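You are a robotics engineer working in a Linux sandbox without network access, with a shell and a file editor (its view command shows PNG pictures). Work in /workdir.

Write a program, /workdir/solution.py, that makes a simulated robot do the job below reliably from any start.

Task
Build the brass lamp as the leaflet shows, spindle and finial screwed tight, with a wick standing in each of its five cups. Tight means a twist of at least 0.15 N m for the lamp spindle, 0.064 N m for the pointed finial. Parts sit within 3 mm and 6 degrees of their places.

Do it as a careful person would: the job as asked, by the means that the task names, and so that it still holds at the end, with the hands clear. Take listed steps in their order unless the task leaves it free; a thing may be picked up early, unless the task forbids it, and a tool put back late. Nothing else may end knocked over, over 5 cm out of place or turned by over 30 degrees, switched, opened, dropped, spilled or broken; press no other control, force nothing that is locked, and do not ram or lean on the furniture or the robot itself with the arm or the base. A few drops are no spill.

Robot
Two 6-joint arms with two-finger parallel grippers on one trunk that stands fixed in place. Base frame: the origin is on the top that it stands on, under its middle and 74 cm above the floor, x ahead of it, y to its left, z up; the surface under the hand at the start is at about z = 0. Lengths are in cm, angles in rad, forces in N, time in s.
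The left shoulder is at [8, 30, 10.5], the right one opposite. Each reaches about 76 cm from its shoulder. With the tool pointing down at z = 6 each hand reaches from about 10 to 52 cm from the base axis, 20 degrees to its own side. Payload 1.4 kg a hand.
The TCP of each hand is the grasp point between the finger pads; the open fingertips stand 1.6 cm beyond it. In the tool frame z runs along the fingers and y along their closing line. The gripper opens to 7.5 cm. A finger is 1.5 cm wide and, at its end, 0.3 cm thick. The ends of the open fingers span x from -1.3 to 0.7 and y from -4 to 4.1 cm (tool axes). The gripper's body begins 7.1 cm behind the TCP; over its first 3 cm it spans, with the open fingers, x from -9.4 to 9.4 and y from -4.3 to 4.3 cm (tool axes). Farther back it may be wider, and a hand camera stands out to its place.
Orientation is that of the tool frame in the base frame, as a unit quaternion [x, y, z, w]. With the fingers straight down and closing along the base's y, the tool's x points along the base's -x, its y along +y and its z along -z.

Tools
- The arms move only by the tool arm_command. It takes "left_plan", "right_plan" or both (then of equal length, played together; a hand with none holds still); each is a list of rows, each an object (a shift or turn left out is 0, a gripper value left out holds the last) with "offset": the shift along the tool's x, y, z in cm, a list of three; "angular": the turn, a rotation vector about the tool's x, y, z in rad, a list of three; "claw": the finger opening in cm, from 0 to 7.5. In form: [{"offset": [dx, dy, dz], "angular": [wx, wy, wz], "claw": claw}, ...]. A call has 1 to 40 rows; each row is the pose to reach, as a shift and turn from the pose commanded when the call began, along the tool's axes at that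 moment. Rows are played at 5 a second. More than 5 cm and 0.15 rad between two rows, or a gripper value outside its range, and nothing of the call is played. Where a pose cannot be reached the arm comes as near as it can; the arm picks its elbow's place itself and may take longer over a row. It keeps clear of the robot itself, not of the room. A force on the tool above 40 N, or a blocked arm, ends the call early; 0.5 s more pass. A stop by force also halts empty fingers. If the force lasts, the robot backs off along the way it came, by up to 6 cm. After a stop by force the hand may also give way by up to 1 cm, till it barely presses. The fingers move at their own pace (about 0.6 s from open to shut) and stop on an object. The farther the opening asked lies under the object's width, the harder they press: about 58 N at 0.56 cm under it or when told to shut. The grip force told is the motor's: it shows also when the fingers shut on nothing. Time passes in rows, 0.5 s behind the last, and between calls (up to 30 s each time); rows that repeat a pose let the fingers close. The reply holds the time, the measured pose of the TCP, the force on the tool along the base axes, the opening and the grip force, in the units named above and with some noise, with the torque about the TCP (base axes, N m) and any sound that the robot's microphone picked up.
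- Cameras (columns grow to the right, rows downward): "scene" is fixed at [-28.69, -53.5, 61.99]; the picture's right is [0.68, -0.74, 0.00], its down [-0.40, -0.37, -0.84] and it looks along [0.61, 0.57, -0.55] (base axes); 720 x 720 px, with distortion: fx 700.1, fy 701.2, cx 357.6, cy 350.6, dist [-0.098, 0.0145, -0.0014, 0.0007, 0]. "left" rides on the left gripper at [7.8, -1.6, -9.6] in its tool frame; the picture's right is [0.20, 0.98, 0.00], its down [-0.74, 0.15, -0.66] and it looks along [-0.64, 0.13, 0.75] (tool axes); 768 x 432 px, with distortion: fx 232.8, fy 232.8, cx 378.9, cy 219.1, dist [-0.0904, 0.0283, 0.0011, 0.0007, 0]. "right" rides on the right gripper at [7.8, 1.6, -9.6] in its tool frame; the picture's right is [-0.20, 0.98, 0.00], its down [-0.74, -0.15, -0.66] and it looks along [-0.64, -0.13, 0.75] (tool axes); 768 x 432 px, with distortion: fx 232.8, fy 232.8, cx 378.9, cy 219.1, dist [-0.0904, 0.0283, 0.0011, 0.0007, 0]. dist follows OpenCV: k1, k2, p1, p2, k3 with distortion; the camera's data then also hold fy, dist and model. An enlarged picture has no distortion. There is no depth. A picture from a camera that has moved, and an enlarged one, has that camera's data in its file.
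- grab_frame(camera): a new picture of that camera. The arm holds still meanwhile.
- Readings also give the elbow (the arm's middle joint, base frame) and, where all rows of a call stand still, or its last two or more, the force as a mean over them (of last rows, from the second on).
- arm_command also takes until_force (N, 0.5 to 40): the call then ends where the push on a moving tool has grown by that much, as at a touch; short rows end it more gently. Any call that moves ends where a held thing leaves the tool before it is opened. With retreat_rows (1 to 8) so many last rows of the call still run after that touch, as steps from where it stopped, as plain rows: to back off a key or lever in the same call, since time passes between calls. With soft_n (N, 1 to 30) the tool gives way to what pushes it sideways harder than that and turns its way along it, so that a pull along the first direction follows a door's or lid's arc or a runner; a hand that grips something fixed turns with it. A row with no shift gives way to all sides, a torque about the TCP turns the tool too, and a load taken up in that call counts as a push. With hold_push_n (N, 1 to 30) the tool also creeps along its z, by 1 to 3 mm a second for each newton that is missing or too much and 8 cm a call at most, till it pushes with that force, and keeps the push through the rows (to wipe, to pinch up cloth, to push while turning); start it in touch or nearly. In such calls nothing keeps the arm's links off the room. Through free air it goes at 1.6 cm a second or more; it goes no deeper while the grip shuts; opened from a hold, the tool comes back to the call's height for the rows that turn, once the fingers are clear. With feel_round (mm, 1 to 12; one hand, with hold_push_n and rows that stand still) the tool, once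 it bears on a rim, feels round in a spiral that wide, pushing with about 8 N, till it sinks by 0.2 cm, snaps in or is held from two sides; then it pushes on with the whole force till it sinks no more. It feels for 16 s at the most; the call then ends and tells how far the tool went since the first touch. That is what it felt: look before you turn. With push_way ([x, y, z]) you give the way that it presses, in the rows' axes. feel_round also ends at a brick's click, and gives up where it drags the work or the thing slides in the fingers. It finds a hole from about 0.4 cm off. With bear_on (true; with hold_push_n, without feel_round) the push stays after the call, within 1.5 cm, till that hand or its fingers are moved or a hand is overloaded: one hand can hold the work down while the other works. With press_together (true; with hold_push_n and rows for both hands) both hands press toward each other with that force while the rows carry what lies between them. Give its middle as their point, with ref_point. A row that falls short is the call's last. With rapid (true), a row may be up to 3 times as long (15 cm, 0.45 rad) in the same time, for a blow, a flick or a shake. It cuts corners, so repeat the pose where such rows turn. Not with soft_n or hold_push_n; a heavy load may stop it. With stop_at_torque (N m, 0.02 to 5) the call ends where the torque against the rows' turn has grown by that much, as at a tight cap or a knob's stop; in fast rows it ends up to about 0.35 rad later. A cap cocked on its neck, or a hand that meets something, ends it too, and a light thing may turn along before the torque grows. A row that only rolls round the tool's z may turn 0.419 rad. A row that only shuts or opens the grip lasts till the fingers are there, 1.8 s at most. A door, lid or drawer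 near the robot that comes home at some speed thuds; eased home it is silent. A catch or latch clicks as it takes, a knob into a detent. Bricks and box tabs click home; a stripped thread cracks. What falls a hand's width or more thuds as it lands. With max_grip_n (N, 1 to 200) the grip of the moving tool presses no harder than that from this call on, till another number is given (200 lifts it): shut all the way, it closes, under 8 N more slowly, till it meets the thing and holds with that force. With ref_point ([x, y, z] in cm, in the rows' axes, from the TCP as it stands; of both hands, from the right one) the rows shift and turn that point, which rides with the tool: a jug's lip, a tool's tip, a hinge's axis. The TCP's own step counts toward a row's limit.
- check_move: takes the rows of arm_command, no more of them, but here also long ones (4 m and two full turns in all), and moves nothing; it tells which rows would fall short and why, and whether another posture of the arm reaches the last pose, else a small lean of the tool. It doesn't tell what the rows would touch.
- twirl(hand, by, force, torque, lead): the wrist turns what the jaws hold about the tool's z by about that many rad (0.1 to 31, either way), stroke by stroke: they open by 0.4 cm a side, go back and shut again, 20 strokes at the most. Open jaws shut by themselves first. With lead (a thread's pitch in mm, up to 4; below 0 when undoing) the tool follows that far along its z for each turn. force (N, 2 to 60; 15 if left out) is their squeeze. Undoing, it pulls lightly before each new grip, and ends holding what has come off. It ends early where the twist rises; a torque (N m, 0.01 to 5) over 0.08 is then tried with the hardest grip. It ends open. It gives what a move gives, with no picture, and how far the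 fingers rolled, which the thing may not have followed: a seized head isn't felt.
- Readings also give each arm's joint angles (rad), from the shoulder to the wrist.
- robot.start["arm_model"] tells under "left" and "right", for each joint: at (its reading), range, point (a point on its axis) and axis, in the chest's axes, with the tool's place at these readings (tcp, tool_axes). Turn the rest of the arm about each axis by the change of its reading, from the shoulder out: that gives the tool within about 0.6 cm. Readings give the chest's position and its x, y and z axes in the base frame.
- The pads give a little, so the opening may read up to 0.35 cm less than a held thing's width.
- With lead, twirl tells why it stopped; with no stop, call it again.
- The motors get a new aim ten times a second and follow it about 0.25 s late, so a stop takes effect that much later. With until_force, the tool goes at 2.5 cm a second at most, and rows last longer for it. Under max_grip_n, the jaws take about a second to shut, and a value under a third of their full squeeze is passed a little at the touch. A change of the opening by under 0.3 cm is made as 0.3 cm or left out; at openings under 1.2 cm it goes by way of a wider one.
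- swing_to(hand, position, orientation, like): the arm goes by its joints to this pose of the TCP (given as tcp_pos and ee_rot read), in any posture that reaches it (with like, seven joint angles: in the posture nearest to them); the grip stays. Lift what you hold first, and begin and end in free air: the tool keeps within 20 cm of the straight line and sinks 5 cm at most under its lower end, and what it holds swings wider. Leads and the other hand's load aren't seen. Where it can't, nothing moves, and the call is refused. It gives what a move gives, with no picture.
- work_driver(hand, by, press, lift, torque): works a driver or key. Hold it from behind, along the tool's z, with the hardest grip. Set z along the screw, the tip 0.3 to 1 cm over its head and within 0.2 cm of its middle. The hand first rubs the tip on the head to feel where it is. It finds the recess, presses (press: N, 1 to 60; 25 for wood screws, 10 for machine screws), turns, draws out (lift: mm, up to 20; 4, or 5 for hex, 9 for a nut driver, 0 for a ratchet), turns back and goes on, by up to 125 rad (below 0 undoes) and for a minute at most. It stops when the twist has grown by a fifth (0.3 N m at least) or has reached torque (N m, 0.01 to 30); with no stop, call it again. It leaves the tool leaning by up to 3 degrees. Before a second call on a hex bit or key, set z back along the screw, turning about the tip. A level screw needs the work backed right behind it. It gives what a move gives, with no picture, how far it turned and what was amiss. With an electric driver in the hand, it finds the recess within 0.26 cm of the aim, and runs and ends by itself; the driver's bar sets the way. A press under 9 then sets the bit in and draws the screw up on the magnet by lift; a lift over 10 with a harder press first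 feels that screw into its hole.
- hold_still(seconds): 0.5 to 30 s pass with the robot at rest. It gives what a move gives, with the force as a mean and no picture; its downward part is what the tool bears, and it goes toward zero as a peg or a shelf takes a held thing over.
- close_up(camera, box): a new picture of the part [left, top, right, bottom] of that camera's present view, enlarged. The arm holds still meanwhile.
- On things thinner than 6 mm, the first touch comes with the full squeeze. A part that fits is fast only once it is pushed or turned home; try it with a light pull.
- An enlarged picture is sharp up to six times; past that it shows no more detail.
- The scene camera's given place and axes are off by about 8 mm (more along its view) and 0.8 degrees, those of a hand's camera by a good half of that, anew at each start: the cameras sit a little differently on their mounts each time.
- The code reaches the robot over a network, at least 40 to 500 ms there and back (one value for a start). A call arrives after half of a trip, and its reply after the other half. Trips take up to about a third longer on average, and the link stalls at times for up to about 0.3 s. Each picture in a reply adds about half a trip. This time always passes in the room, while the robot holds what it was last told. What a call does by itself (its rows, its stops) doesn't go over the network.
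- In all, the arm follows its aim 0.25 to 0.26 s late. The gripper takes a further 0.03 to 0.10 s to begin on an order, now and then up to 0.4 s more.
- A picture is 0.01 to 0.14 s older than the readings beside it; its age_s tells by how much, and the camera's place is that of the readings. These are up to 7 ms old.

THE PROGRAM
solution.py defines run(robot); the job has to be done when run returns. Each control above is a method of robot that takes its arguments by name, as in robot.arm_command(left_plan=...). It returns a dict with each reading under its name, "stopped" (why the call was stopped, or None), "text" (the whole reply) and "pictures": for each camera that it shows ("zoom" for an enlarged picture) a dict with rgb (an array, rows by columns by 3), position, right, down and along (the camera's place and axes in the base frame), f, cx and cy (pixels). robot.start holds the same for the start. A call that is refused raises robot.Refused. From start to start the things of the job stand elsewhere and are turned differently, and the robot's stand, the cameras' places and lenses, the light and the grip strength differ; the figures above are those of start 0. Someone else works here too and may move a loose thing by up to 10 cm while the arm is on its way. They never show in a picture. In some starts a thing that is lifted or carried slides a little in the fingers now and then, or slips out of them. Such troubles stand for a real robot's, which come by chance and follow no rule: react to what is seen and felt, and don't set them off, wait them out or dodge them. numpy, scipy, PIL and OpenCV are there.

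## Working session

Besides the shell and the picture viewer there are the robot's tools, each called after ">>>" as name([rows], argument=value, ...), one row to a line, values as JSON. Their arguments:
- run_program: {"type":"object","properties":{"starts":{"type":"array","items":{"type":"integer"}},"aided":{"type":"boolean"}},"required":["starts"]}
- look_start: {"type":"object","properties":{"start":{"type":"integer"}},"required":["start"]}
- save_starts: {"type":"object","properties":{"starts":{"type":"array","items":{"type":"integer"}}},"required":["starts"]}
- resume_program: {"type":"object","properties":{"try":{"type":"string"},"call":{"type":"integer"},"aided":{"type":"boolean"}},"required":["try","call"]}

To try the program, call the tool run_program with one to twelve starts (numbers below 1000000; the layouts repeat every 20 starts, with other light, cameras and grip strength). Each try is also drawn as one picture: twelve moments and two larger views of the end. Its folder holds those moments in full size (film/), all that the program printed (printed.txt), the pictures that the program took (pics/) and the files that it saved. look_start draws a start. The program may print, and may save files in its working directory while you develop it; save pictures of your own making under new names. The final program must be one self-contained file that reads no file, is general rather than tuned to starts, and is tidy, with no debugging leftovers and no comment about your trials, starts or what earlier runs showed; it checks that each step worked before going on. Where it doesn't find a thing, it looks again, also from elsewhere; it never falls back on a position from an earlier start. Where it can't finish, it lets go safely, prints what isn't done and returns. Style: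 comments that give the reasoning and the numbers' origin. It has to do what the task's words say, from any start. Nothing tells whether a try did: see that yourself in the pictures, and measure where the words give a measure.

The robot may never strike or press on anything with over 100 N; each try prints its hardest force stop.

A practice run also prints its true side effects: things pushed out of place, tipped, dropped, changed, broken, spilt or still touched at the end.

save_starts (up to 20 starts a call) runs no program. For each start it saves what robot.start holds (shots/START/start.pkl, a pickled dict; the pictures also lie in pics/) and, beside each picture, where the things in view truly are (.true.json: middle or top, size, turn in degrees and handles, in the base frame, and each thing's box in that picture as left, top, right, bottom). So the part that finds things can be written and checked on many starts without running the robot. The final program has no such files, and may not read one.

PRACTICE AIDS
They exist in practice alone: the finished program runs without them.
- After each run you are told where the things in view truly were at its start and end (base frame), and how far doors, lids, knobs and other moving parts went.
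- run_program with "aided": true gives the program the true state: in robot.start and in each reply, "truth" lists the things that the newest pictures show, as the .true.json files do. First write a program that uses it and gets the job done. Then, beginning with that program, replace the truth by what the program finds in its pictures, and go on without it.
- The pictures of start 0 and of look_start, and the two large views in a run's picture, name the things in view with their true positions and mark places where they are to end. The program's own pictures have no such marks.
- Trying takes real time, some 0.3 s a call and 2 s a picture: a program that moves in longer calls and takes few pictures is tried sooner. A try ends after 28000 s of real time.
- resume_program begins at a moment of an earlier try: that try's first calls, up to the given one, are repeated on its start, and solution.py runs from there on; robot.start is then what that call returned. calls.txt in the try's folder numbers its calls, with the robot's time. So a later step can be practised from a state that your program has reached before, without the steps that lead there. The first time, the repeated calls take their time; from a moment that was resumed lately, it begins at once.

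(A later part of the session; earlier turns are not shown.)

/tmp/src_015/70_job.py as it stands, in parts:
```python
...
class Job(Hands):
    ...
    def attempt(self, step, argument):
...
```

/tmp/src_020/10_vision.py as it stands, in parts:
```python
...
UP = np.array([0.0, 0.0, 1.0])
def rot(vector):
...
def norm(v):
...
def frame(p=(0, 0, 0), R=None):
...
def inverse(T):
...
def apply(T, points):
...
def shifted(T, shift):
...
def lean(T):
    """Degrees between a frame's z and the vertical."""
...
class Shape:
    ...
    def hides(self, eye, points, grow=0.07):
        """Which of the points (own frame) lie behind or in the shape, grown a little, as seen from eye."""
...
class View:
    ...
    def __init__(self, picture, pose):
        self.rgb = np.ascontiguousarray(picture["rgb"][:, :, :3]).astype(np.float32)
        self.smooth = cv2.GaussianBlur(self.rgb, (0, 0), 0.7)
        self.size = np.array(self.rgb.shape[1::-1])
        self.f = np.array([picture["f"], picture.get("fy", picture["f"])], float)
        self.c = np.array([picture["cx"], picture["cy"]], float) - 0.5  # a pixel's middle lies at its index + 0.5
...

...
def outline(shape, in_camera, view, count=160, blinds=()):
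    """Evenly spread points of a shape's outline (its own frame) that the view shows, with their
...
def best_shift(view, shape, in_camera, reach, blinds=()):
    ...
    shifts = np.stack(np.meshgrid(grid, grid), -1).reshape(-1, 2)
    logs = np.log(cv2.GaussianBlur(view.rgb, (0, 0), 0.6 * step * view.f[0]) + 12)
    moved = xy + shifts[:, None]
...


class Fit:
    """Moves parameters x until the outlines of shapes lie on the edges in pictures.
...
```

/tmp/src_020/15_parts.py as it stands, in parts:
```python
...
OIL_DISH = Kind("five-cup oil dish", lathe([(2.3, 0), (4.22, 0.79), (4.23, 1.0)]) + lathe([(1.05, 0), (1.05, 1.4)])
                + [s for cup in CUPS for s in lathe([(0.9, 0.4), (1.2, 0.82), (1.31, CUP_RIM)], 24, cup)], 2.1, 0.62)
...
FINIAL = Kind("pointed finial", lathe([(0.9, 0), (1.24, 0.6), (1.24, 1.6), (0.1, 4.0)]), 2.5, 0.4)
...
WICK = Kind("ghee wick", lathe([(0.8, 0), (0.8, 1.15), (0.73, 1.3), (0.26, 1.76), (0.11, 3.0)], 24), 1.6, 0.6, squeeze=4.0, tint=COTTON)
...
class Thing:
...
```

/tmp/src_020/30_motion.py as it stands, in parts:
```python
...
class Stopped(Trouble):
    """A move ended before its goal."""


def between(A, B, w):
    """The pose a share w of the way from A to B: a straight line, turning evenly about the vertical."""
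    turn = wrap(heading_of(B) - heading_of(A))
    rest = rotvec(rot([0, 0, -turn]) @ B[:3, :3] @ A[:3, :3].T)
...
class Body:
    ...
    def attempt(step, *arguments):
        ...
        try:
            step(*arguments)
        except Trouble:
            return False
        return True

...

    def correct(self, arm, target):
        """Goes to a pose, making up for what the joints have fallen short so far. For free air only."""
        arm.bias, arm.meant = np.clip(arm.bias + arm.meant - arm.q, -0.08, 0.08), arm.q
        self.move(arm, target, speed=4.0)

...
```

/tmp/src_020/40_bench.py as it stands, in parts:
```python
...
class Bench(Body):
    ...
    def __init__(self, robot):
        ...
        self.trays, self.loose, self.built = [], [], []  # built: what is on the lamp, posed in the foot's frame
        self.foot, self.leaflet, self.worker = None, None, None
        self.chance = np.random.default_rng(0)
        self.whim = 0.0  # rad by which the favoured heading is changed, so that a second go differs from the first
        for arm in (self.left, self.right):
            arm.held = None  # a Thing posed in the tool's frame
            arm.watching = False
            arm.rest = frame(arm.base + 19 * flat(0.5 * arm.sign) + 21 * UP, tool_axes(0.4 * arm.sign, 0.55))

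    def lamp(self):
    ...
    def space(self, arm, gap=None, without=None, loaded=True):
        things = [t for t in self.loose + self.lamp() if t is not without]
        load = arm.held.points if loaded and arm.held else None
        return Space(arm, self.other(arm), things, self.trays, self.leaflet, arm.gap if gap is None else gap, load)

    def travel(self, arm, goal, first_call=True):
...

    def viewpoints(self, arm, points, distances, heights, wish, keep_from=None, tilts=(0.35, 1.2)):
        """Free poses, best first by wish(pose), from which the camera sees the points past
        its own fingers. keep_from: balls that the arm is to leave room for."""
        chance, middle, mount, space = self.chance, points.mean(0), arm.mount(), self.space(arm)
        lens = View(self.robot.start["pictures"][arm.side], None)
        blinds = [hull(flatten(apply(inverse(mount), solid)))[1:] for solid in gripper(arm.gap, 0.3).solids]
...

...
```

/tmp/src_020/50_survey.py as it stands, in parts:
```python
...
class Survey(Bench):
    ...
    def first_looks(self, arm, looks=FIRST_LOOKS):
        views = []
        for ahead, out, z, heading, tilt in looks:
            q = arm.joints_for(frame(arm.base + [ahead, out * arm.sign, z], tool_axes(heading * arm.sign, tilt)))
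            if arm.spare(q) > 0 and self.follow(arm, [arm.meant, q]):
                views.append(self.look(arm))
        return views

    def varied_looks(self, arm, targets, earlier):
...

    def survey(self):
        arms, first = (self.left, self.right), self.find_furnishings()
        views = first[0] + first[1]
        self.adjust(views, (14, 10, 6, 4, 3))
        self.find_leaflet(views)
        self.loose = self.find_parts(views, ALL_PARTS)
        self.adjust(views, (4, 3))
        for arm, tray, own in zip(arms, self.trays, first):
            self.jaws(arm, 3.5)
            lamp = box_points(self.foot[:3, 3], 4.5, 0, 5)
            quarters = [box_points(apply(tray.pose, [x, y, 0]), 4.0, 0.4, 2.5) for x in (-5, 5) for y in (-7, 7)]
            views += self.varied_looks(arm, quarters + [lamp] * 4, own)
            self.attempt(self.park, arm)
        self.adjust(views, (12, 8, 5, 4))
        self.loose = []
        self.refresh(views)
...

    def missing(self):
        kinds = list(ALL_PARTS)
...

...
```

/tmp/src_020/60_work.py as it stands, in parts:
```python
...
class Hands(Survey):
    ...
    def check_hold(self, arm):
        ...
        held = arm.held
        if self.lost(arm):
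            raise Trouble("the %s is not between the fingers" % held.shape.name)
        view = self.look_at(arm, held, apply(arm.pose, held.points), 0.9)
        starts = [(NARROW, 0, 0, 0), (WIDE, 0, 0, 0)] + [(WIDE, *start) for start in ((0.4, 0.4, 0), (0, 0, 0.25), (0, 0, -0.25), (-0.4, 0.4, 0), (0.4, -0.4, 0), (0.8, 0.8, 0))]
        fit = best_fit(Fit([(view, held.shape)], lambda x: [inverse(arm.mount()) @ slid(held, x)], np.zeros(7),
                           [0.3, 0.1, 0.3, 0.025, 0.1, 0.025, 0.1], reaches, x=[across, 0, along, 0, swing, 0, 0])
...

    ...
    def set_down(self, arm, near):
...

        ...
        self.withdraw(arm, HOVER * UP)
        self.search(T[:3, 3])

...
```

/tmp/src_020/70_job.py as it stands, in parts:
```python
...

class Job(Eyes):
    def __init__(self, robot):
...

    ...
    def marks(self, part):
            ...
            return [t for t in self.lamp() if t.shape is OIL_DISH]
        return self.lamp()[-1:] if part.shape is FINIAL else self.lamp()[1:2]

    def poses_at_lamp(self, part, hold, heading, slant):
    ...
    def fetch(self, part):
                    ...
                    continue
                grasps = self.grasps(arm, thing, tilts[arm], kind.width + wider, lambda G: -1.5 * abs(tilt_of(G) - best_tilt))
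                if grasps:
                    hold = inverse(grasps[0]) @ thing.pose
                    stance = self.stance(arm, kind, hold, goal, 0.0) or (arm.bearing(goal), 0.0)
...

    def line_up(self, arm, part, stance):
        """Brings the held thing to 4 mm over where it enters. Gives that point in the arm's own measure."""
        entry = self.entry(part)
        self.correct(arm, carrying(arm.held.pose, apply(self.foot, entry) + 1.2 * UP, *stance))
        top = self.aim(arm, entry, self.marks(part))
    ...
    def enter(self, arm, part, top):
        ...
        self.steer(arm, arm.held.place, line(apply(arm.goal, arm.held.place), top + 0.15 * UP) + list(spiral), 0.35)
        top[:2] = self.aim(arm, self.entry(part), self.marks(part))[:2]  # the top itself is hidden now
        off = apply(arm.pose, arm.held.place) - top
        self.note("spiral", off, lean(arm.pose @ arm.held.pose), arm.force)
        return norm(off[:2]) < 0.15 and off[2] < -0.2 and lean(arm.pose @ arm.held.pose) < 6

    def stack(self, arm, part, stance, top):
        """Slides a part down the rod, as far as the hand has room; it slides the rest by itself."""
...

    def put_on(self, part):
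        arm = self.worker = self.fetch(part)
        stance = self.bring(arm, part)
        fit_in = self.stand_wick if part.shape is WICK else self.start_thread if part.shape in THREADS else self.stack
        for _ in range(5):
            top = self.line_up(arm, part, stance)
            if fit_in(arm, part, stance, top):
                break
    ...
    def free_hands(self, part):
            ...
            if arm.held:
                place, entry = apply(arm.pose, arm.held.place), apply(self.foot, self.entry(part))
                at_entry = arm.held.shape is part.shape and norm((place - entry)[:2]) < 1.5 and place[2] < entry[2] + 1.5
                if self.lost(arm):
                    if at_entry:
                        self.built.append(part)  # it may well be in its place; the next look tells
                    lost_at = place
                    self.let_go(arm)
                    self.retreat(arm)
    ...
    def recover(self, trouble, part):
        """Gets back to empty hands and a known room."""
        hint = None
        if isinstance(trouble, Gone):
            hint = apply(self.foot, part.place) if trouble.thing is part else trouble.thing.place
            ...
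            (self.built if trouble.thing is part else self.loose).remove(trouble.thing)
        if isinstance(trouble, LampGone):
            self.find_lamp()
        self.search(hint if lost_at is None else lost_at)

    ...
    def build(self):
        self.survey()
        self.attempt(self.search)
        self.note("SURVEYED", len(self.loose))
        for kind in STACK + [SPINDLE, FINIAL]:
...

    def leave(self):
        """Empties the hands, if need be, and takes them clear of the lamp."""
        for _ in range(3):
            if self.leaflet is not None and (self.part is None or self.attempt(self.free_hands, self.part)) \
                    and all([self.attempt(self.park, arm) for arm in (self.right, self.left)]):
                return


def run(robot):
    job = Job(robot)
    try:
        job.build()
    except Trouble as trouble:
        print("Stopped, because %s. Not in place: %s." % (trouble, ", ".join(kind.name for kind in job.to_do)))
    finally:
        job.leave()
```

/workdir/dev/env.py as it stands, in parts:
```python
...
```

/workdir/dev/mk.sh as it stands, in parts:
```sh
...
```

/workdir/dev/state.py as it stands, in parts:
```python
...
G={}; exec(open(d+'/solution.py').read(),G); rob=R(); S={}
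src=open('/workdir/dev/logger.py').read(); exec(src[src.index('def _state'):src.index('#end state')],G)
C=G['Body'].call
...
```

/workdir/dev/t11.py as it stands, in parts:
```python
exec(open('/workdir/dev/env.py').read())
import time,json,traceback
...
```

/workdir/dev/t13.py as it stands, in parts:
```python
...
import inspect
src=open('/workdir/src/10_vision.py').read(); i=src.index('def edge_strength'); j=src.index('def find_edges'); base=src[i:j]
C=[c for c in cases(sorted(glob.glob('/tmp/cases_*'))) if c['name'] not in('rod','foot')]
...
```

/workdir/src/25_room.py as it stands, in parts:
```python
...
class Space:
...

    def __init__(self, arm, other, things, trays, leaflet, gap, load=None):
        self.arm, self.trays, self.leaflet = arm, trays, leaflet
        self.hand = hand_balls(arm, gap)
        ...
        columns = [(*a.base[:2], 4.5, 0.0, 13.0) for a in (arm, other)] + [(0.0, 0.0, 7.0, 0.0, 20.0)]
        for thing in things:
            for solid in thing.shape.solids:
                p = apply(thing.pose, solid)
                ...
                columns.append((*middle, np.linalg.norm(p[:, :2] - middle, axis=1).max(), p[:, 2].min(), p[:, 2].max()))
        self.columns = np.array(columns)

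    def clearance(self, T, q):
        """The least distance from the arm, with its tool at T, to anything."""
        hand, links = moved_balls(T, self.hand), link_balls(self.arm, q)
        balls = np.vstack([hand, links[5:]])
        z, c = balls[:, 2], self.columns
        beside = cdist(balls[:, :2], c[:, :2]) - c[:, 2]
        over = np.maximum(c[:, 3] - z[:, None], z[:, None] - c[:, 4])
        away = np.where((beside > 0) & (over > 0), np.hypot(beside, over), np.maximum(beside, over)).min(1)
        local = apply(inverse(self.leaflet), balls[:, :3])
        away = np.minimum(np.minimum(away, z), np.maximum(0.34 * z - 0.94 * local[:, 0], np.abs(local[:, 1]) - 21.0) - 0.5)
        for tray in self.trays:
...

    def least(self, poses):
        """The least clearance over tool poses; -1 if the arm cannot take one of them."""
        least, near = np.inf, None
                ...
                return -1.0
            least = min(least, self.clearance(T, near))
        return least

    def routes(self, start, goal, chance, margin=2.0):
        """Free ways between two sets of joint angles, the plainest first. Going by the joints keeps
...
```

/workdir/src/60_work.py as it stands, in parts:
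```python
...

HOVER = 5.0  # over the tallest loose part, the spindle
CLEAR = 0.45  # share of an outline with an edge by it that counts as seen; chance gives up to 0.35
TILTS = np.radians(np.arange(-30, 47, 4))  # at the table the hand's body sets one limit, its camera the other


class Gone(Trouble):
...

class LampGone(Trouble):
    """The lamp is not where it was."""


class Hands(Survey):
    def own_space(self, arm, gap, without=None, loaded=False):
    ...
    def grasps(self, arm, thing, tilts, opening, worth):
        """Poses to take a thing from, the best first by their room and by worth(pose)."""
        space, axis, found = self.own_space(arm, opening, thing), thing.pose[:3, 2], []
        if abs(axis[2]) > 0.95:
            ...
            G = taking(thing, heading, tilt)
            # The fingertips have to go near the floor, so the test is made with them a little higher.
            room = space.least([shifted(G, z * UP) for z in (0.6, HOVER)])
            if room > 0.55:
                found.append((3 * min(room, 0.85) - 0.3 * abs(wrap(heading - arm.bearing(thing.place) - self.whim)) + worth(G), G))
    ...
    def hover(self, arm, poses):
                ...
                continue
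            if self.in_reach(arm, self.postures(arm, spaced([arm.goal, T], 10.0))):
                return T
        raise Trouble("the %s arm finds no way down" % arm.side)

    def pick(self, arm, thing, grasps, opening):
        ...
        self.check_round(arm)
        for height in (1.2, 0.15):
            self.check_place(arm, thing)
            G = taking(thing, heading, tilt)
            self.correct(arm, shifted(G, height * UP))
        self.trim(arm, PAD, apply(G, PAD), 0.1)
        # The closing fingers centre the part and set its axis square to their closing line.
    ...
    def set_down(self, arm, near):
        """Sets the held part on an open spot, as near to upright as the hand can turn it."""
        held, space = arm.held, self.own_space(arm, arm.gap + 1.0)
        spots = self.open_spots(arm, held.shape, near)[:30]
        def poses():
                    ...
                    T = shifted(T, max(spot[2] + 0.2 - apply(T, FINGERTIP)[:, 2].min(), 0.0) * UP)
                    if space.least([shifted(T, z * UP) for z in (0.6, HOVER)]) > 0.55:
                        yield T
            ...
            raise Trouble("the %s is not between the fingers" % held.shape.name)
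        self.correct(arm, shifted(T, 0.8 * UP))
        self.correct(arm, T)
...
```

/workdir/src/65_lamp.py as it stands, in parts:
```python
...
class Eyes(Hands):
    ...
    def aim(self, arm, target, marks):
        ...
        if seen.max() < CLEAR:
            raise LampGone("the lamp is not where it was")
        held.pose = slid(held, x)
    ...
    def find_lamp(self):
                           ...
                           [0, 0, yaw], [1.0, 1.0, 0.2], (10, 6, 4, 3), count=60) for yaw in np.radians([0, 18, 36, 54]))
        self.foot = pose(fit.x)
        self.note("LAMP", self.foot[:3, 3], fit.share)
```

```bash
cd /workdir; cp -r src /tmp/src_pre21; cat > /tmp/e.py <<'E'
import sys; sys.path.insert(0,'/workdir/dev'); from sub import *
sub('src/10_vision.py',
'''        self.rgb = np.ascontiguousarray(picture["rgb"][:, :, :3]).astype(np.float32)
        self.smooth = cv2.GaussianBlur(self.rgb, (0, 0), 0.7)
        self.size = np.array(self.rgb.shape[1::-1])
''','''        self.smooth = cv2.GaussianBlur(np.ascontiguousarray(picture["rgb"][:, :, :3], np.float32), (0, 0), 0.7)
        self.size = np.array(self.smooth.shape[1::-1])
''','cv2.GaussianBlur(view.rgb, (0, 0), 0.6 * step','cv2.GaussianBlur(view.smooth, (0, 0), 0.55 * step')
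sub('dev/logger.py','v.rgb[','v.smooth[')
sub('src/25_room.py',
'def __init__(self, arm, other, things, trays, leaflet, gap, load=None):\n        self.arm, self.trays, self.leaflet = arm, trays, leaflet',
'def __init__(self, arm, other, low, tall, trays, leaflet, gap, load=None):\n        self.arm, self.trays, self.leaflet, self.floor = arm, trays, leaflet, 0.0',
'''        for thing in things:
            for solid''','''        for thing in low + tall:
            for solid''',
'''        self.columns = np.array(columns)
''','''        self.columns = np.array(columns)
        self.tall = np.arange(len(columns), 0, -1) <= sum(len(thing.shape.solids) for thing in tall)

    def widened(self, berth, floor=0.0):
        """The same room with the tall things thicker by berth, and with the table raised to floor."""
        space = copy.copy(self)
        space.columns = self.columns + np.outer(self.tall, [0, 0, berth, -min(berth, 0.7), min(berth, 0.7)])
        space.floor = floor
        return space
''','np.minimum(np.minimum(away, z), np','np.minimum(np.minimum(away, z - self.floor), np')
sub('src/30_motion.py',
'''    """A move ended before its goal."""
''','''    """A move ended before its goal."""


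class LampGone(Stopped):
    """The lamp is not where it was, so no move that was planned is safe."""
''',
'''            step(*arguments)
        except Trouble:''','''            step(*arguments)
        except LampGone:
            raise
        except Trouble:''',
'''    def correct(self, arm, target):''','''    def correct(self, arm, target, **options):''',
'self.move(arm, target, speed=4.0)','self.move(arm, target, speed=4.0, **options)')
sub('src/40_bench.py',
'''        self.foot, self.leaflet, self.worker = None, None, None
''','''        self.foot, self.leaflet, self.worker = None, None, None
        self.astray = False  # the lamp has been moved, and is not found again yet
        self.berth = 0.0  # cm that ways and viewpoints keep off the lamp, beyond their usual margin
''',
'frame(arm.base + 19 * flat(0.5 * arm.sign) + 21 * UP, tool_axes(0.4 * arm.sign, 0.55))',
'frame(arm.base + [20, 8 * arm.sign, 18], tool_axes(-0.6 * arm.sign, 0.45))  # it sees the lamp from there',
'''        things = [t for t in self.loose + self.lamp() if t is not without]
        load = arm.held.points if loaded and arm.held else None
        return Space(arm, self.other(arm), things, self.trays, self.leaflet, arm.gap if gap is None else gap, load)
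''','''        foot, *tall = self.lamp()
        load = arm.held.points if loaded and arm.held else None
        return Space(arm, self.other(arm), [t for t in self.loose if t is not without] + [foot], tall,
                     self.trays, self.leaflet, arm.gap if gap is None else gap, load)

    def free_air(self, arm):
        """The room for ways and viewpoints. With their margins they stay over the tallest loose part,
        wherever it may have been put. Things are moved by 10 cm at the most."""
        return self.space(arm).widened(10.0 if self.astray else self.berth, 2.8)

    def lamp_gone(self):
        self.astray = True
        return LampGone("the lamp is not where it was")

    def check_lamp(self):
        """Makes sure that the lamp has not been moved, with the camera that sees more of it."""
        lamp = self.lamp()
        brass = [t for t in lamp if t.shape.tint is not None and t.shape is not WICK]
        things = self.loose + lamp + [Thing(a.held.shape, a.pose @ a.held.pose) for a in (self.left, self.right) if a.held]

        def among_things(view):
            view.blinds += [(t.shape, inverse(view.pose) @ t.pose) for t in things]
            return view

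        def shown(arm):
            view = among_things(self.view(arm, self.robot.start["pictures"][arm.side]))
            return sum(len(outline(t.shape, inverse(view.pose) @ t.pose, view, 60)[0]) for t in brass)
        counts = {} if self.astray else {arm: shown(arm) for arm in (self.left, self.right)}
        arms = sorted((arm for arm in counts if counts[arm] >= 25), key=counts.get, reverse=True)
        for arm in arms:
            view = among_things(self.look(arm))
            fit = Fit([(view, t.shape) for t in brass], lambda x: [inverse(view.pose) @ shifted(t.pose, x) for t in brass],
                      np.zeros(3), [0.5, 0.5, 0.3], (6, 4, 3), count=60)
            self.note("there", arm.side, counts[arm], fit.share, fit.x)
            if fit.share > 0.3 and norm(fit.x) < 1.5:
                return
        if arms:
            raise self.lamp_gone()
''',
'''        arm.watching = False
        for way in itertools.islice(self.space(arm).routes(''','''        arm.watching = False
        self.check_lamp()
        for way in itertools.islice(self.free_air(arm).routes(''',
'arm.mount(), self.space(arm)\n','arm.mount(), self.free_air(arm)\n')
sub('src/50_survey.py',
'''        arms, first = (self.left, self.right), self.find_furnishings()
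        views = first[0] + first[1]
''','''        self.foot, self.loose = None, []
        arms, first = (self.left, self.right), self.find_furnishings()
        self.astray = False
        views = first[0] + first[1]
''',
'''        for arm, tray, own in zip(arms, self.trays, first):
''','''        self.park(self.right)
        for arm, tray, own in zip(arms, self.trays, first):
''')
sub('src/60_work.py',
'''

class LampGone(Trouble):
    """The lamp is not where it was."""
''','',
'HOVER = 5.0  # over the tallest loose part, the spindle\n','''HOVER = 5.0  # over the tallest loose part, the spindle
# The fingertips have to go near the floor, so a way down is tested from a little higher on.
WAY_DOWN = (0.6, HOVER, 2.0, 3.5)
BERTH = 0.7  # cm more for the lamp on a way down: at its height are the hand's body and camera, which stray farther
''',
'space, axis, found = self.own_space(arm, opening, thing), thing','space, axis, found = self.own_space(arm, opening, thing).widened(BERTH), thing',
'''            # The fingertips have to go near the floor, so the test is made with them a little higher.
            room = space.least([shifted(G, z * UP) for z in (0.6, HOVER)])
''','''            room = space.least([shifted(G, z * UP) for z in WAY_DOWN], 0.55)
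''',
'''            if self.in_reach(arm, self.postures(arm, spaced([arm.goal, T], 10.0))):
''','''            if self.in_reach(arm, self.postures(arm, spaced([arm.goal, T], 10.0))):
                self.check_lamp()
''',
'''        for height in (1.2, 0.15):
            self.check_place(arm, thing)
            G = taking(thing, heading, tilt)
            self.correct(arm, shifted(G, height * UP))
''','''        for height, guard in ((1.2, {"until_force": BUMP}), (0.15, {})):
            self.check_place(arm, thing)
            G = taking(thing, heading, tilt)
            self.correct(arm, shifted(G, height * UP), **guard)
''',
'CLEAR = 0.45 ','BUMP = 18.0  # N that end a way down; the joints\' friction alone can show as 15\nCLEAR = 0.45 ',
'held, space = arm.held, self.own_space(arm, arm.gap + 1.0)','held, space = arm.held, self.own_space(arm, arm.gap + 1.0).widened(BERTH)',
'space.least([shifted(T, z * UP) for z in (0.6, HOVER)]) > 0.55','space.least([shifted(T, z * UP) for z in WAY_DOWN], 0.55) > 0.55',
'self.correct(arm, shifted(T, 0.8 * UP))','self.correct(arm, shifted(T, 0.8 * UP), until_force=BUMP)',
'raise LampGone("the lamp is not where it was")','raise self.lamp_gone()',
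'''        views = []
        for arm in (self.left, self.right):
            self.park(arm)
            self.jaws(arm, 3.5, 200)
            views += self.first_looks(arm, FIRST_LOOKS[2:4])
        self.refresh(views)
''','''        self.stand_back()
        views = []
        for arm in (self.left, self.right):
            views += self.first_looks(arm, FIRST_LOOKS[[2, 3, 5]])
            self.park(arm)
        self.refresh(views)
''',
'''        self.foot = pose(fit.x)
''','''        self.foot, self.astray = pose(fit.x), False
        self.loose = [t for t in self.loose if norm(t.middle[:2] - self.foot[:2, 3]) > FOOT.radius]
''')
sub('src/25_room.py',
'''    def least(self, poses):
        """The least clearance over tool poses; -1 if the arm cannot take one of them."""''','''    def least(self, poses, hopeless=-np.inf):
        """The least clearance over tool poses, or the first under hopeless; -1 if the arm cannot take one of them."""''',
'''            least = min(least, self.clearance(T, near))
''','''            least = min(least, self.clearance(T, near))
            if least < hopeless:
                break
''')
sub('src/40_bench.py','''    def viewpoints(''','''    def stand_back(self):
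        """Parks both arms while the lamp is astray. A hand that is near it first goes up, by a turn of
        the shoulder alone: nothing can have been put over it."""
        for arm in (self.left, self.right):
            space, q = self.free_air(arm), arm.meant.copy()
            raising = -0.05 * np.sign(arm.axes[1, 1])
            while space.clearance(arm.true_pose(q), q) < 2.0 and arm.true_pose(q)[2, 3] < 32 and arm.spare(q + [0, raising, 0, 0, 0, 0]) > 0:
                q[1] += raising
            if q[1] != arm.meant[1]:
                self.follow(arm, [arm.meant, q])
        for arm in (self.left, self.right):
            self.park(arm)

    def viewpoints(''')
E
python3 /tmp/e.py; cat > /tmp/a.py <<'E'
import sys,itertools; sys.path.insert(0,'/workdir/dev'); from off import *
globals().update(build())
j=job_at('020_start33',107)
for a in(j.left,j.right): print(a.axes,a.range.T)
E
python3 /tmp/a.py; cat dev/t11.py; sed -n 1,80p dev/fake.py
```

```text
[[ 0.    0.   -1.  ]
 [ 0.    1.    0.  ]
 [ 0.    1.    0.  ]
 [ 0.    1.    0.  ]
 [ 1.   -0.    0.01]
 [-0.01  0.01  1.  ]] [[-2.58 -1.54  0.03 -1.54  0.18 -2.06]
 [ 3.02  2.06  2.68  1.54  2.96  2.06]]
[[ 0.    0.    1.  ]
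 [-0.    1.    0.  ]
 [-0.    1.    0.  ]
 [-0.    1.    0.  ]
 [-1.   -0.   -0.01]
 [ 0.01  0.01 -1.  ]] [[-2.58 -1.54  0.03 -1.54  0.18 -2.06]
 [ 3.02  2.06  2.68  1.54  2.96  2.06]]
exec(open('/workdir/dev/env.py').read())
import time,json,traceback
exec(open('/workdir/dev/fake.py').read())
KINDS={k.name:k for k in ALL_PARTS}
def layout(n):
    import pickle
    T={}
    L=[t for f in glob.glob(f'/workdir/shots/{n}/pics/*.true.json') for t in (lambda j:j if isinstance(j,list) else j.get('things',j))(json.load(open(f)))]
    for f in glob.glob(f'/workdir/runs/01[34]_start{n}/log.pkl'): L+=[t for l in pickle.load(open(f,'rb')) for t in l[2].get('truth') or []]
    for t in L: T.setdefault((t['name'],tuple(np.round(np.array(t['centre'][:2])/1.5))),t)
    return list(T.values())
class J(Job):
    def survey(s):
        for t in layout(s.n):
            P=frame([*t['centre'][:2],0],rot(np.radians(t['yaw'])*UP))
            if t['name']=='red tray':
                y=(t['yaw']+45)%90-45; s.trays.append(Thing(TRAY,frame(P[:3,3],rot(np.radians(y)*UP))))
            elif t['name']=='lamp foot': s.foot=P
            elif t['name'] in KINDS and not any(u.shape is KINDS[t['name']] and norm(u.place[:2]-P[:2,3])<2 for u in s.loose): s.loose.append(Thing(KINDS[t['name']],shifted(P,.4*UP)))
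        s.leaflet=frame([max(t.place[0] for t in s.trays+[Thing(None,s.foot)])+13.5,3,0])
        for a in(s.left,s.right): s.play(a,[a.joints_for(T) for T in spaced([a.goal,frame(a.base+[18,3*a.sign,21],tool_axes(0,.55))],10)])
    def let_go(s,arm,w=1.6):
        s.last=Thing(arm.held.shape,arm.pose@arm.held.pose); super().let_go(arm,w)
    def search(s,*a):
        t=getattr(s,'last',None)
        if t and t.place[2]<2 and t.shape in s.missing(): s.loose.append(Thing(t.shape,frame(s.floor_at(t.place[:2])))); s.out.append('put %s'%t.place[:2].round())
    def check_round(s,*a): pass
    def check_place(s,*a): pass
    def check_hold(s,*a): return 0
    def aim(s,arm,target,marks):
        if abs(target[2]-s.seat())<.01 and s.seat()>16 and arm.held.shape is not WICK: arm.held.pose=inverse(arm.pose)@frame(apply(s.foot,target)+.6*UP)
        return apply(s.foot,target)
    def inspect(s,arms,part,above=0,yaws=0): return apply(s.foot,part.place)+above*UP,np.array([0,0,above]),0
    def look(s,*a): pass
    def jaws(s,arm,o,f=None):
        super().jaws(arm,o,f)
        if o==0: s.robot.gap[arm.side]=arm.gap=2.5 if arm.goal[2,3]>15 else arm.gap-1.6
    def stroke(s,arm,kind,place,tilt,headings,grip,twist,advance):
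        s.k=getattr(s,'k',0)+1
        if s.k%8==1: super().stroke(arm,kind,place,tilt,headings,grip,twist,advance)
        return grip>15
    def note(s,*w):
        if w[0] in('grasp',): s.out.append('%s %d/%d'%(w[1][:4],*w[2]))
        if w[0]=='sweep': s.out.append('sweep t%d %d'%(w[1][0],w[1][1]-w[1][2]))
        if w[0]=='watch': s.out.append('W')
        if w[0]=='low': s.out.append('(%.1f)'%w[1])
        if w[0] in('TROUBLE','REARRANGE','BLOCKED'): s.out.append('%s %s'%w[:2])
    def bring(s,arm,part):
        h=super().bring(arm,part)
        if arm.held.shape is WICK: s.out.append('>%s%d'%(arm.side[0],np.degrees(h[0])))
        return h
for n in map(int,sys.argv[1:]):
    r=Fake(n,globals()); t=time.time(); j=J(r); j.n=n; j.out=[]
    try: j.build()
    except Trouble as e: j.out.append('FAIL %s'%e)
    print(n,'%.0fs sim %.0f'%(time.time()-t,r.t),' '.join(j.out),flush=True)
"""Kinematic stand-in for the robot: checks planning code without the simulator."""
import pickle,numpy as np
class Fake:
    class Refused(Exception): pass
    def __init__(s,n,G):
        s.start=pickle.load(open(f'/workdir/shots/{n}/start.pkl','rb')); s.G=G
        s.arms={h:G['Arm'](h,s.start) for h in('left','right')}; s.T={h:a.home.copy() for h,a in s.arms.items()}; s.gap={h:7.5 for h in s.arms}; s.t=0; s.n=0
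    def read(s):
        r={'stopped':None,'text':'','time':s.t}; s.n+=1
        for h,a in s.arms.items():
            a.q=a.solve(s.T[h],a.q); r.update({h+'_tcp_pos':s.T[h][:3,3],h+'_ee_rot':s.G['Rotation'].from_matrix(s.T[h][:3,:3]).as_quat(),h+'_joint angles':np.insert(a.q,2,0),h+'_finger_gap':s.gap[h],h+'_force':[0,0,0],h+'_wrist_torque':[0,0,0],h+'_grasp_force':0})
        return r
    def arm_command(s,**k):
        G=s.G
        for h in s.arms:
            rows=k.get(h+'_plan')
            if rows:
                assert len(rows)<=40; last=np.eye(4); s.t+=len(rows)*.2+.7
                for r in rows:
                    S=G['frame'](r.get('offset',[0,0,0]),G['rot'](r.get('angular',[0.,0,0])))
                    assert G['norm'](S[:3,3]-last[:3,3])<5 and G['norm'](G['rotvec'](S[:3,:3]@last[:3,:3].T))<.15,(G['norm'](S[:3,3]-last[:3,3]),G['norm'](G['rotvec'](S[:3,:3]@last[:3,:3].T))); last=S; s.arms[h].q=s.arms[h].solve(s.T[h]@S,s.arms[h].q)
                    if 'claw' in r: s.gap[h]=r['claw'] if r['claw']>0 else s.gap[h]
                s.T[h]=s.T[h]@last
        return s.read()
    def check_move(s,**k): return {'stopped':None,'text':'every row is in reach'}Traceback (most recent call last):
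  File "/tmp/e.py", line 109, in <module>
    sub('src/60_work.py',
    ~~~^^^^^^^^^^^^^^^^^^
    '''
    ^^^
    ...<47 lines>...
            self.loose = [t for t in self.loose if norm(t.middle[:2] - self.foot[:2, 3]) > FOOT.radius]
            ^^^^^^^^^^^^^^^^^^^^^^^^^^^^^^^^^^^^^^^^^^^^^^^^^^^^^^^^^^^^^^^^^^^^^^^^^^^^^^^^^^^^^^^^^^^
    ''')
    ^^^^
  File "/workdir/dev/sub.py", line 4, in sub
    assert a in s,(p,a)
           ^^^^^^
AssertionError: ('/workdir/src/60_work.py', 'raise LampGone("the lamp is not where it was")')
```

```bash
cd /workdir; python3 - <<'E'
s=open('/tmp/e.py').read()
s=s[:s.index("sub('src/10_vision.py'")]+s[s.index("sub('src/60_work.py'"):]
s=s.replace("""until_force=BUMP)',
'raise LampGone""","""until_force=BUMP)')
sub('src/65_lamp.py',
'raise LampGone""")
s=s.replace("""            raising = -0.05 * np.sign(arm.axes[1, 1])
            while space.clearance(arm.true_pose(q), q) < 2.0 and arm.true_pose(q)[2, 3] < 32 and arm.spare(q + [0, raising, 0, 0, 0, 0]) > 0:
                q[1] += raising
""","""            while space.clearance(arm.true_pose(q), q) < 2.0 and arm.true_pose(q)[2, 3] < 32 and q[1] > arm.range[1, 0] + 0.2:
                q[1] -= 0.05
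""")
exec(s)
sub('src/50_survey.py','''    def survey(self):
        self.foot, self.loose = None, []
''','''    def take_stock(self):
        self.loose = []
''','''    def missing(self):''','''    def survey(self):
        """Finds the things and the arms' errors. If the lamp is moved meanwhile, the pictures no longer
        agree and it begins anew. The bare foot is light, and there is no need to go close to it yet."""
        self.berth = 5.0
        for _ in range(4):
            try:
                self.take_stock()
                self.search()
                self.berth = 0.0
                return
            except LampGone:
                self.stand_back()
        raise Trouble("the lamp does not stay in one place")

    def missing(self):''','                self.search()\n','                self.attempt(self.search)\n')
sub('src/70_job.py','''        self.attempt(self.search)
''','',
'''        return self.lamp()[-1:] if part.shape is FINIAL else self.lamp()[1:2]
''','''        rod_only, last = self.lamp()[1:2], self.lamp()[-1:]
        # The oil dish hides the rod's top, so the part under it has to tell the height.
        return last if part.shape is FINIAL else rod_only + last if part.shape is OIL_DISH else rod_only
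''',
'''                grasps = self.grasps(arm, thing, tilts[arm], kind.width + wider, lambda G: -1.5 * abs(tilt_of(G) - best_tilt))
''','''                grasps = self.grasps(arm, thing, tilts[arm], kind.width + wider,
                                     lambda G: -1.5 * abs(tilt_of(G) - best_tilt) - 2.0 * rod_hidden(arm, thing, G))
''',
'''class Job(Eyes):''','''# Where the hand aims on its first and later goes, in cm ahead and to the left. A part that meets the rod
# is pushed ahead by the yielding wrist, so the aim is a little short.
AIMS = [(-0.05, 0.0), (-0.1, 0.0), (-0.15, 0.15), (-0.15, -0.15), (-0.3, 0.0)]


def rod_hidden(arm, thing, G):
    """How much of the rod the oil dish, taken at G, will hide from the hand's camera: it should look between two cups."""
    if thing.shape is not OIL_DISH:
        return 0.0
    points = np.array([0.7 * flat(a) - z * UP for a in np.arange(6) * np.pi / 3 for z in (1.5, 2.0, 2.5, 3.0)])
    return OIL_DISH.hides((inverse(thing.pose) @ G @ arm.mount())[:3, 3], points).mean()


class Job(Eyes):''',
'''    def line_up(self, arm, part, stance):
        """Brings the held thing to 4 mm over where it enters. Gives that point in the arm's own measure."""
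        entry = self.entry(part)
''','''    def line_up(self, arm, part, stance, aside):
        """Brings the held thing to 4 mm over where it enters, or aside of that. Gives the point in the arm's own measure."""
        entry = self.entry(part) + self.foot[:3, :3].T @ rot(stance[0] * UP) @ [*aside, 0]
''',
'''        top[:2] = self.aim(arm, self.entry(part), self.marks(part))[:2]  # the top itself is hidden now
        off = apply(arm.pose, arm.held.place) - top
        self.note("spiral", off, lean(arm.pose @ arm.held.pose), arm.force)
        return norm(off[:2]) < 0.15 and off[2] < -0.2 and lean(arm.pose @ arm.held.pose) < 6
''','''        top[:2] = self.aim(arm, self.entry(part), self.marks(part))[:2]  # the top itself is hidden now
        off = apply(arm.pose, arm.held.place) - top
        self.note("spiral", off, lean(arm.pose @ arm.held.pose), arm.force)
        top[:2] += 0.7 * off[:2]  # a part that is on the rod tells its place better than the pictures do
        return norm(off[:2]) < 0.3 and off[2] < -0.2 and lean(arm.pose @ arm.held.pose) < 6
''',
'''        arm = self.worker = self.fetch(part)
''','''        arm = self.worker = self.holder(part) or self.fetch(part)
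''',
'''        for _ in range(5):
            top = self.line_up(arm, part, stance)
''','''        for aside in [(-0.03, 0.0)] * 5 if part.shape is WICK else AIMS:
            top = self.line_up(arm, part, stance, aside)
''',
'''    def put_on(self, part):''','''    def holder(self, part):
        """The arm that holds a thing for this place, if one does."""
        return next((arm for arm in (self.left, self.right) if arm.held and arm.held.shape is part.shape and not self.lost(arm)), None)

    def at_entry(self, arm, part):
        place, entry = apply(arm.pose, arm.held.place), apply(self.foot, self.entry(part))
        return arm.held.shape is part.shape and norm((place - entry)[:2]) < 1.5 and place[2] < entry[2] + 1.5

    def put_on(self, part):''',
'''                place, entry = apply(arm.pose, arm.held.place), apply(self.foot, self.entry(part))
                at_entry = arm.held.shape is part.shape and norm((place - entry)[:2]) < 1.5 and place[2] < entry[2] + 1.5
                if self.lost(arm):
                    if at_entry:
                        self.built.append(part)  # it may well be in its place; the next look tells
                    lost_at = place
''','''                if self.lost(arm):
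                    if self.at_entry(arm, part):
                        self.built.append(part)  # it may well be in its place; the next look tells
                    lost_at = apply(arm.pose, arm.held.place)
''',
'''                if at_entry:
                    self.lift_off(arm, entry)
''','''                if self.at_entry(arm, part):
                    self.lift_off(arm, apply(self.foot, self.entry(part)))
''',
'''        """Gets back to empty hands and a known room."""
        hint = None
''','''        """Gets back to a known room and, unless only the lamp was moved, to empty hands."""
        hint, holder = None, self.holder(part)
        if self.astray:
            if holder and self.at_entry(holder, part):
                self.lift_off(holder, apply(self.foot, self.entry(part)))
            self.find_lamp()
            if holder and isinstance(trouble, LampGone):
                return
''',
'''        if isinstance(trouble, LampGone):
            self.find_lamp()
        self.search''','''        self.search''')
cut('src/70_job.py','    def leave(self):','def run(robot)','''    def leave(self):
        """Empties the hands, if need be, and takes them clear of the lamp."""
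        for _ in range(3 if self.leaflet is not None else 0):
            try:
                if self.part is not None:
                    self.free_hands(self.part)
                if self.astray:
                    self.stand_back()
                for arm in (self.right, self.left):
                    self.park(arm)
                return
            except Trouble as trouble:
                print("Not clear yet, because %s." % trouble)


''')
E
sed -i 's/    def check_round(s,\*a): pass/    def check_round(s,*a): pass\n    def check_lamp(s): s.checks=getattr(s,"checks",0)+1/; s/sim %.0f.%(time.time()-t,r.t)/sim %.0f checks %d'"'"'%(time.time()-t,r.t,j.checks)/' dev/t11.py
export OMP_NUM_THREADS=1; (python3 dev/t11.py 0 1 2 3 4 5 6 7 8 9 > /tmp/f1.txt 2>&1 &  python3 dev/t11.py 10 11 12 13 14 15 16 17 18 19 > /tmp/f2.txt 2>&1; wait); cat /tmp/f1.txt /tmp/f2.txt | cut -c1-420
```

```text
0 27s sim 654 checks 52 W drip -3/46 (4.2) W bell -72/46 (1.6) vase -18/34 (2.1) flut -16/34 (0.2) wide -50/34 (0.2) lotu -9/34 (0.2) W five 5/38 (0.2) W lamp 17/38 sweep t46 126 W poin 34/42 sweep t46 120 W ghee -1/46 W >r104 W ghee 0/34 >r35 ghee -24/34 >r47 ghee -39/34 >r62 ghee -54/34 >r52
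1 29s sim 656 checks 51 W drip 8/42 (4.8) bell -77/46 (1.6) vase -19/34 (2.1) flut -30/34 (0.2) W wide 40/34 (0.2) lotu -12/34 (0.2) W five 0/42 (0.2) W lamp -21/46 sweep t46 126 W poin 30/38 sweep t54 120 W ghee -69/34 >l-36 W ghee -17/38 >r37 ghee -31/34 >r42 ghee -47/34 >r54 ghee -62/34 >r46
2 32s sim 655 checks 51 W drip 2/46 (4.2) W bell -65/46 (1.6) vase -13/34 (2.1) flut 39/29 (0.2) wide -42/34 (0.2) lotu -3/34 (0.2) W five -2/38 (0.2) W lamp 30/38 sweep t46 126 W poin 37/42 sweep t50 120 W ghee -52/34 >l-40 W ghee 19/38 >r42 ghee -1/34 >r56 ghee -26/34 >r70 ghee -54/34 >r61
3 28s sim 654 checks 52 W drip -27/46 (4.2) bell -77/46 (1.6) vase -19/34 (2.1) flut -30/34 (0.2) W wide -55/34 (0.2) lotu -11/34 (0.2) W five 0/42 (0.2) W lamp -23/46 sweep t46 126 W poin 16/42 sweep t50 120 W W ghee -68/34 >l-38 W ghee -19/38 >r37 ghee -33/34 >r42 ghee -48/34 >r55 ghee -51/34 >r46
4 30s sim 653 checks 51 W drip 13/38 (5.4) bell -72/46 (1.6) W vase -13/34 (2.1) flut -27/34 (0.2) wide 42/34 (0.2) lotu -6/34 (0.2) W five -3/38 (0.2) W lamp -27/46 sweep t50 126 W poin 25/42 sweep t50 114 W ghee -66/34 >l-43 W ghee -20/42 >r25 ghee -21/34 >r40 ghee -47/34 >r52 ghee -62/34 >r44
5 26s sim 645 checks 49 W drip 0/46 (4.2) W bell -70/46 (1.6) vase -24/34 (2.1) flut -30/34 (0.2) wide -4/29 (0.2) lotu -18/34 (0.2) W five -6/42 (0.2) W lamp -15/42 sweep t46 126 W poin 24/38 sweep t46 120 ghee 10/25 >r48 ghee -26/34 >r39 ghee -42/34 >r41 ghee -57/34 >r56 ghee -59/34 >r44
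6 33s sim 741 checks 61 W drip -44/46 (4.2) bell -92/46 (1.6) W vase -26/34 (2.1) REARRANGE fluted ball flut 33/-22 put [26. 34.] W flut 34/29 (0.2) wide 71/25 (0.2) lotu -9/34 (0.2) W five 46/42 (0.2) W lamp -29/46 sweep t38 108 poin 73/42 sweep t46 114 ghee 6/25 >r61 ghee -43/34 >r61 ghee -120/34 >r61 REARRANGE ghee wick ghee -3/-22 put [ 26. -27.] ghee -27/34 >r54 REARRANGE ghee wick ghee -39/-22 put [ 25. -35.] g
7 28s sim 609 checks 46 W drip -8/42 (4.8) W bell -79/46 (1.6) vase -24/34 (2.1) flut -22/34 (0.2) wide -58/34 (0.2) lotu -16/34 (0.2) W five 0/38 (0.2) W lamp 23/38 sweep t46 126 W poin 29/42 sweep t46 120 ghee 41/34 >r36 ghee -3/34 >r36 ghee -42/34 >r48 ghee -59/34 >r64 TROUBLE the ghee wick is not found TROUBLE the ghee wick is not found TROUBLE the ghee wick is not found TROUBLE the ghee wick is not found TROUBLE
8 34s sim 650 checks 51 W drip -6/46 (4.2) bell -67/46 (1.6) vase -10/34 (2.1) W flut 34/34 (0.2) wide -31/34 (0.2) lotu 1/34 (0.2) W five -4/42 (0.2) W lamp 65/42 sweep t54 120 W poin 10/46 sweep t54 103 W ghee -64/34 >l-28 W ghee -11/46 >r47 ghee -22/42 >r44 ghee -23/34 >r55 ghee -37/34 >r47
9 33s sim 621 checks 48 W drip 3/42 (4.8) bell -69/46 (1.6) vase -13/34 (2.1) W flut -20/34 (0.2) wide -45/34 (0.2) lotu -4/34 (0.2) W five -6/38 (0.2) W lamp 27/38 sweep t46 126 W poin 34/42 sweep t54 120 W ghee -65/34 >l-35 W ghee -8/42 >r45 ghee -18/34 >r50 ghee -61/34 >r63 TROUBLE the ghee wick is not found TROUBLE the ghee wick is not found TROUBLE the ghee wick is not found TROUBLE the ghee wick is not found TR
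10 37s sim 666 checks 54 W drip -2/46 (4.2) bell -55/46 (1.6) W vase -5/34 (2.1) flut 59/34 (0.2) W wide 39/29 (0.2) lotu 4/34 (0.2) W five 56/46 (0.2) W lamp 121/46 sweep t54 108 W W poin -53/46 sweep t46 120 ghee -60/34 >l-23 W ghee -64/34 >l-27 W ghee -4/46 >r49 W ghee -13/38 >r59 ghee -25/38 >r52
11 30s sim 646 checks 51 W drip 4/42 (4.8) W bell -64/46 (1.6) vase -12/34 (2.1) flut -6/34 (0.2) wide -40/34 (0.2) lotu -2/34 (0.2) W five -14/42 (0.2) W lamp 53/46 sweep t46 126 W poin 36/46 sweep t46 114 W ghee -50/34 >l-38 W ghee 29/38 >r49 ghee 9/34 >r54 ghee -25/34 >r66 ghee -39/34 >r58
12 31s sim 641 checks 51 W drip 1/46 (4.2) bell -69/46 (1.6) vase -14/34 (2.1) flut -11/34 (0.2) W wide -46/34 (0.2) lotu -5/34 (0.2) W five 3/38 (0.2) W lamp 35/38 sweep t50 126 W poin 42/42 sweep t50 114 W ghee -64/34 >l-32 W ghee 10/42 >r42 ghee 12/34 >r48 ghee -11/34 >r60 ghee -37/34 >r52
13 27s sim 651 checks 50 W drip 4/42 (4.8) bell -80/46 (1.6) W vase -21/34 (2.1) flut -36/34 (0.2) wide 35/34 (0.2) W lotu -15/34 (0.2) W five 0/38 (0.2) W lamp 23/38 sweep t46 126 W poin 5/46 sweep t50 120 ghee -6/46 >r96 ghee -3/34 >r35 ghee -27/34 >r48 ghee -41/34 >r63 ghee -58/34 >r54
14 34s sim 657 checks 51 W drip 26/38 (5.3) bell 73/34 (2.9) vase -7/34 (2.1) flut -1/34 (0.1) W wide 119/25 (0.1) lotu 30/34 (0.1) W five 47/42 (0.1) W lamp 66/46 sweep t54 120 poin 37/46 sweep t54 103 W ghee -67/34 >l-26 W ghee 21/46 >r63 W ghee 2/42 >r65 ghee -7/34 >r55 ghee -32/34 >r63
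15 31s sim 654 checks 51 W drip -29/46 (4.1) bell -78/46 (1.5) vase -30/38 (1.7) W flut -52/38 (0.1) wide 21/38 (0.1) lotu -25/38 (0.1) W five 0/42 (0.2) W lamp -20/46 sweep t46 126 W poin -17/46 sweep t50 120 W ghee -71/38 >l-41 W ghee -34/34 >r29 ghee -50/34 >r33 ghee -65/34 >r46 ghee -41/29 >r37
16 27s sim 653 checks 51 W drip -1/46 (4.2) W bell -69/46 (1.6) vase -16/34 (2.1) flut 35/29 (0.2) wide -46/34 (0.2) lotu -7/34 (0.2) W five -13/38 (0.2) W lamp 20/38 sweep t46 126 W poin 3/46 sweep t50 120 W ghee -52/34 >l-43 W ghee 8/34 >r34 ghee -25/34 >r46 ghee -39/34 >r61 ghee -69/34 >r51
17 26s sim 648 checks 50 W drip 10/42 (4.8) bell -71/46 (1.6) vase -15/34 (2.1) W flut -17/34 (0.2) wide -39/34 (0.2) lotu -8/34 (0.2) W five 0/42 (0.2) W lamp -10/46 sweep t46 126 poin -6/46 sweep t50 120 W ghee -69/34 >l-40 W ghee -8/34 >r39 ghee -34/34 >r43 ghee -49/34 >r56 ghee -51/34 >r47
18 49s sim 659 checks 57 W drip 0/46 (4.2) bell -50/42 W (2.2) vase -3/34 (2.1) flut 38/34 (0.2) wide -15/34 (0.2) lotu 7/34 (0.2) W five 44/42 (0.2) W lamp 37/38 sweep t50 126 W poin 44/42 sweep t50 114 W ghee -47/34 >l-33 W ghee 50/38 >r69 W ghee 19/38 >r73 ghee 23/29 >r62 ghee -24/34 >r71
19 28s sim 658 checks 52 W drip 0/46 (4.2) W bell -70/46 (1.6) vase -14/34 (2.1) flut -14/34 (0.2) wide -37/34 (0.2) lotu -7/34 (0.2) W five 0/38 (0.2) W lamp -23/46 sweep t46 126 W poin 29/42 sweep t46 120 W ghee -7/46 W >r107 W ghee 6/34 >r37 ghee -17/34 >r49 ghee -44/34 >r64 ghee -59/34 >r55
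```

```bash
cd /workdir; export OMP_NUM_THREADS=1; python3 - <<'E'
import sys; sys.argv=['x']
exec(open('/workdir/dev/t11.py').read())
for n in (7,9,8):
    P=[]
    for t in layout(n):
        if t['name']=='ghee wick' and not any(norm(np.array(t['centre'][:2])-p)<2 for p in P): P.append(np.array(t['centre'][:2]))
    print(n,len(P))
E
cat > dev/t22.py <<'E'
# check_lamp on logged wide views
import sys; sys.path.insert(0,'/workdir/dev'); from off import *
globals().update(build())
for run in sys.argv[1:]:
    log=data(run)[0]; out=[]
    for c,l in enumerate(log):
        if l[0]!='grab_frame' or c<37: continue
        j=job_at(run,c); arm=getattr(j,l[1]['camera']); lamp=j.lamp()
        brass=[t for t in lamp if t.shape.tint is not None and t.shape is not WICK]
        view=j.look(arm); view.blinds+=[(t.shape,inverse(view.pose)@t.pose) for t in j.loose+lamp]
        n=sum(len(outline(t.shape,inverse(view.pose)@t.pose,view,60)[0]) for t in brass)
        if n<25: out.append('-'); continue
        fit=Fit([(view,t.shape) for t in brass],lambda x:[inverse(view.pose)@shifted(t.pose,x) for t in brass],np.zeros(3),[.5,.5,.3],(6,4,3),count=60)
        ok=fit.share>.3 and norm(fit.x)<1.5
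        out.append('%s%d:%.2f/%.1f'%('' if ok else '!n%d@'%n,c+1,fit.share,norm(fit.x)))
    print(run[-2:],' '.join(out),flush=True)
E
python3 dev/t22.py 020_start29 020_start30 020_start32 020_start33 020_start35 020_start46
```

```text
7 4
9 4
8 5
29 40:0.85/0.2 - - - 57:0.87/0.6 61:0.79/0.2 65:0.89/0.3 69:0.89/0.3 - 80:0.92/0.6 - 88:0.67/0.5 92:0.86/0.4 96:0.72/0.3 100:0.91/0.8 104:0.94/0.8 - 152:0.60/0.2 185:0.45/0.1 230:0.80/0.3 263:0.74/0.2 297:0.83/0.1 - 371:0.90/0.1 517:0.89/0.1 - 702:0.93/0.2 - - -
30 40:0.76/0.1 - - - 57:0.66/0.1 61:0.76/0.2 65:0.89/0.4 !n53@69:0.18/0.4 !n57@76:0.00/0.0 - - !n54@88:0.17/0.2 !n56@92:0.01/0.1 !n52@99:0.01/0.0 !n54@103:0.00/0.0 - !n56@141:0.02/0.3 !n39@145:0.08/0.2 - !n45@156:0.12/0.1 !n54@159:0.03/0.0 !n58@165:0.22/0.3 !n32@168:0.00/0.0 176:0.68/0.4 212:0.60/0.2 - - 315:0.81/0.3 - 385:0.65/0.1 422:0.91/0.1 598:0.88/0.1 750:0.83/0.3 761:0.71/0.3 796:0.68/0.1 826:0.81/0.2 855:0.85/0.2 -
32 40:0.85/0.5 44:0.55/0.4 - - 56:0.34/0.3 60:0.77/0.6 64:0.95/0.4 68:0.93/0.5 75:0.67/0.1 79:0.87/0.4 - 87:0.74/0.3 91:0.64/0.6 95:0.67/0.5 100:0.89/0.5 104:0.81/0.5 - 149:0.77/0.1 - 216:0.94/0.3 249:0.84/0.1 283:0.87/0.1 321:0.83/0.3 397:0.89/0.1 564:0.92/0.1 - 758:0.92/0.2 804:0.91/0.1 - -
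33 40:0.91/0.1 - - - 56:0.83/0.5 60:0.95/0.4 64:0.80/0.3 68:0.75/0.3 75:0.75/0.2 79:0.68/0.2 - - 92:0.99/0.3 96:0.78/0.3 100:0.58/0.1 104:0.81/0.1 - 147:0.55/0.2 - 214:0.72/0.5 - 251:0.61/0.2 255:0.90/0.3 259:0.83/0.2 265:0.91/0.1 298:0.59/0.1 - - 516:0.77/0.2 - 710:0.87/0.1 - - -
35 40:0.81/0.3 - 49:0.83/0.6 - 58:0.81/0.2 62:0.89/0.2 66:0.70/0.4 70:0.80/0.5 - 82:0.81/0.3 86:0.89/0.3 - 94:0.80/0.4 98:0.75/0.1 102:0.78/0.5 106:0.81/0.2 - 149:0.69/0.2 181:0.88/0.4 218:0.58/0.4 - 286:0.90/0.1 - - - - - - - - - - - - - - - -
46 40:0.93/0.3 - - - 57:0.80/0.4 61:0.83/0.2 65:0.85/0.2 69:0.72/0.2 - 81:0.79/0.5 - - 93:0.88/0.3 97:0.86/0.0 101:0.95/0.4 105:0.92/0.3 116:0.84/0.2 148:0.63/0.1 - - - 238:0.75/0.2 - 248:0.87/0.1 252:0.83/0.3 - - - - 333:0.68/0.1 - - - 692:0.84/0.1 - 768:0.80/0.2 - 817:0.47/0.4 - 825:0.86/0.2 - - - 885:0.89/0.2 - -
```

```bash
cd /workdir; dev/mk.sh; cp -r src /tmp/src_021; python3 -m pyflakes solution.py 2>/dev/null | head; wc -l solution.py
```

```text
2242 solution.py
```

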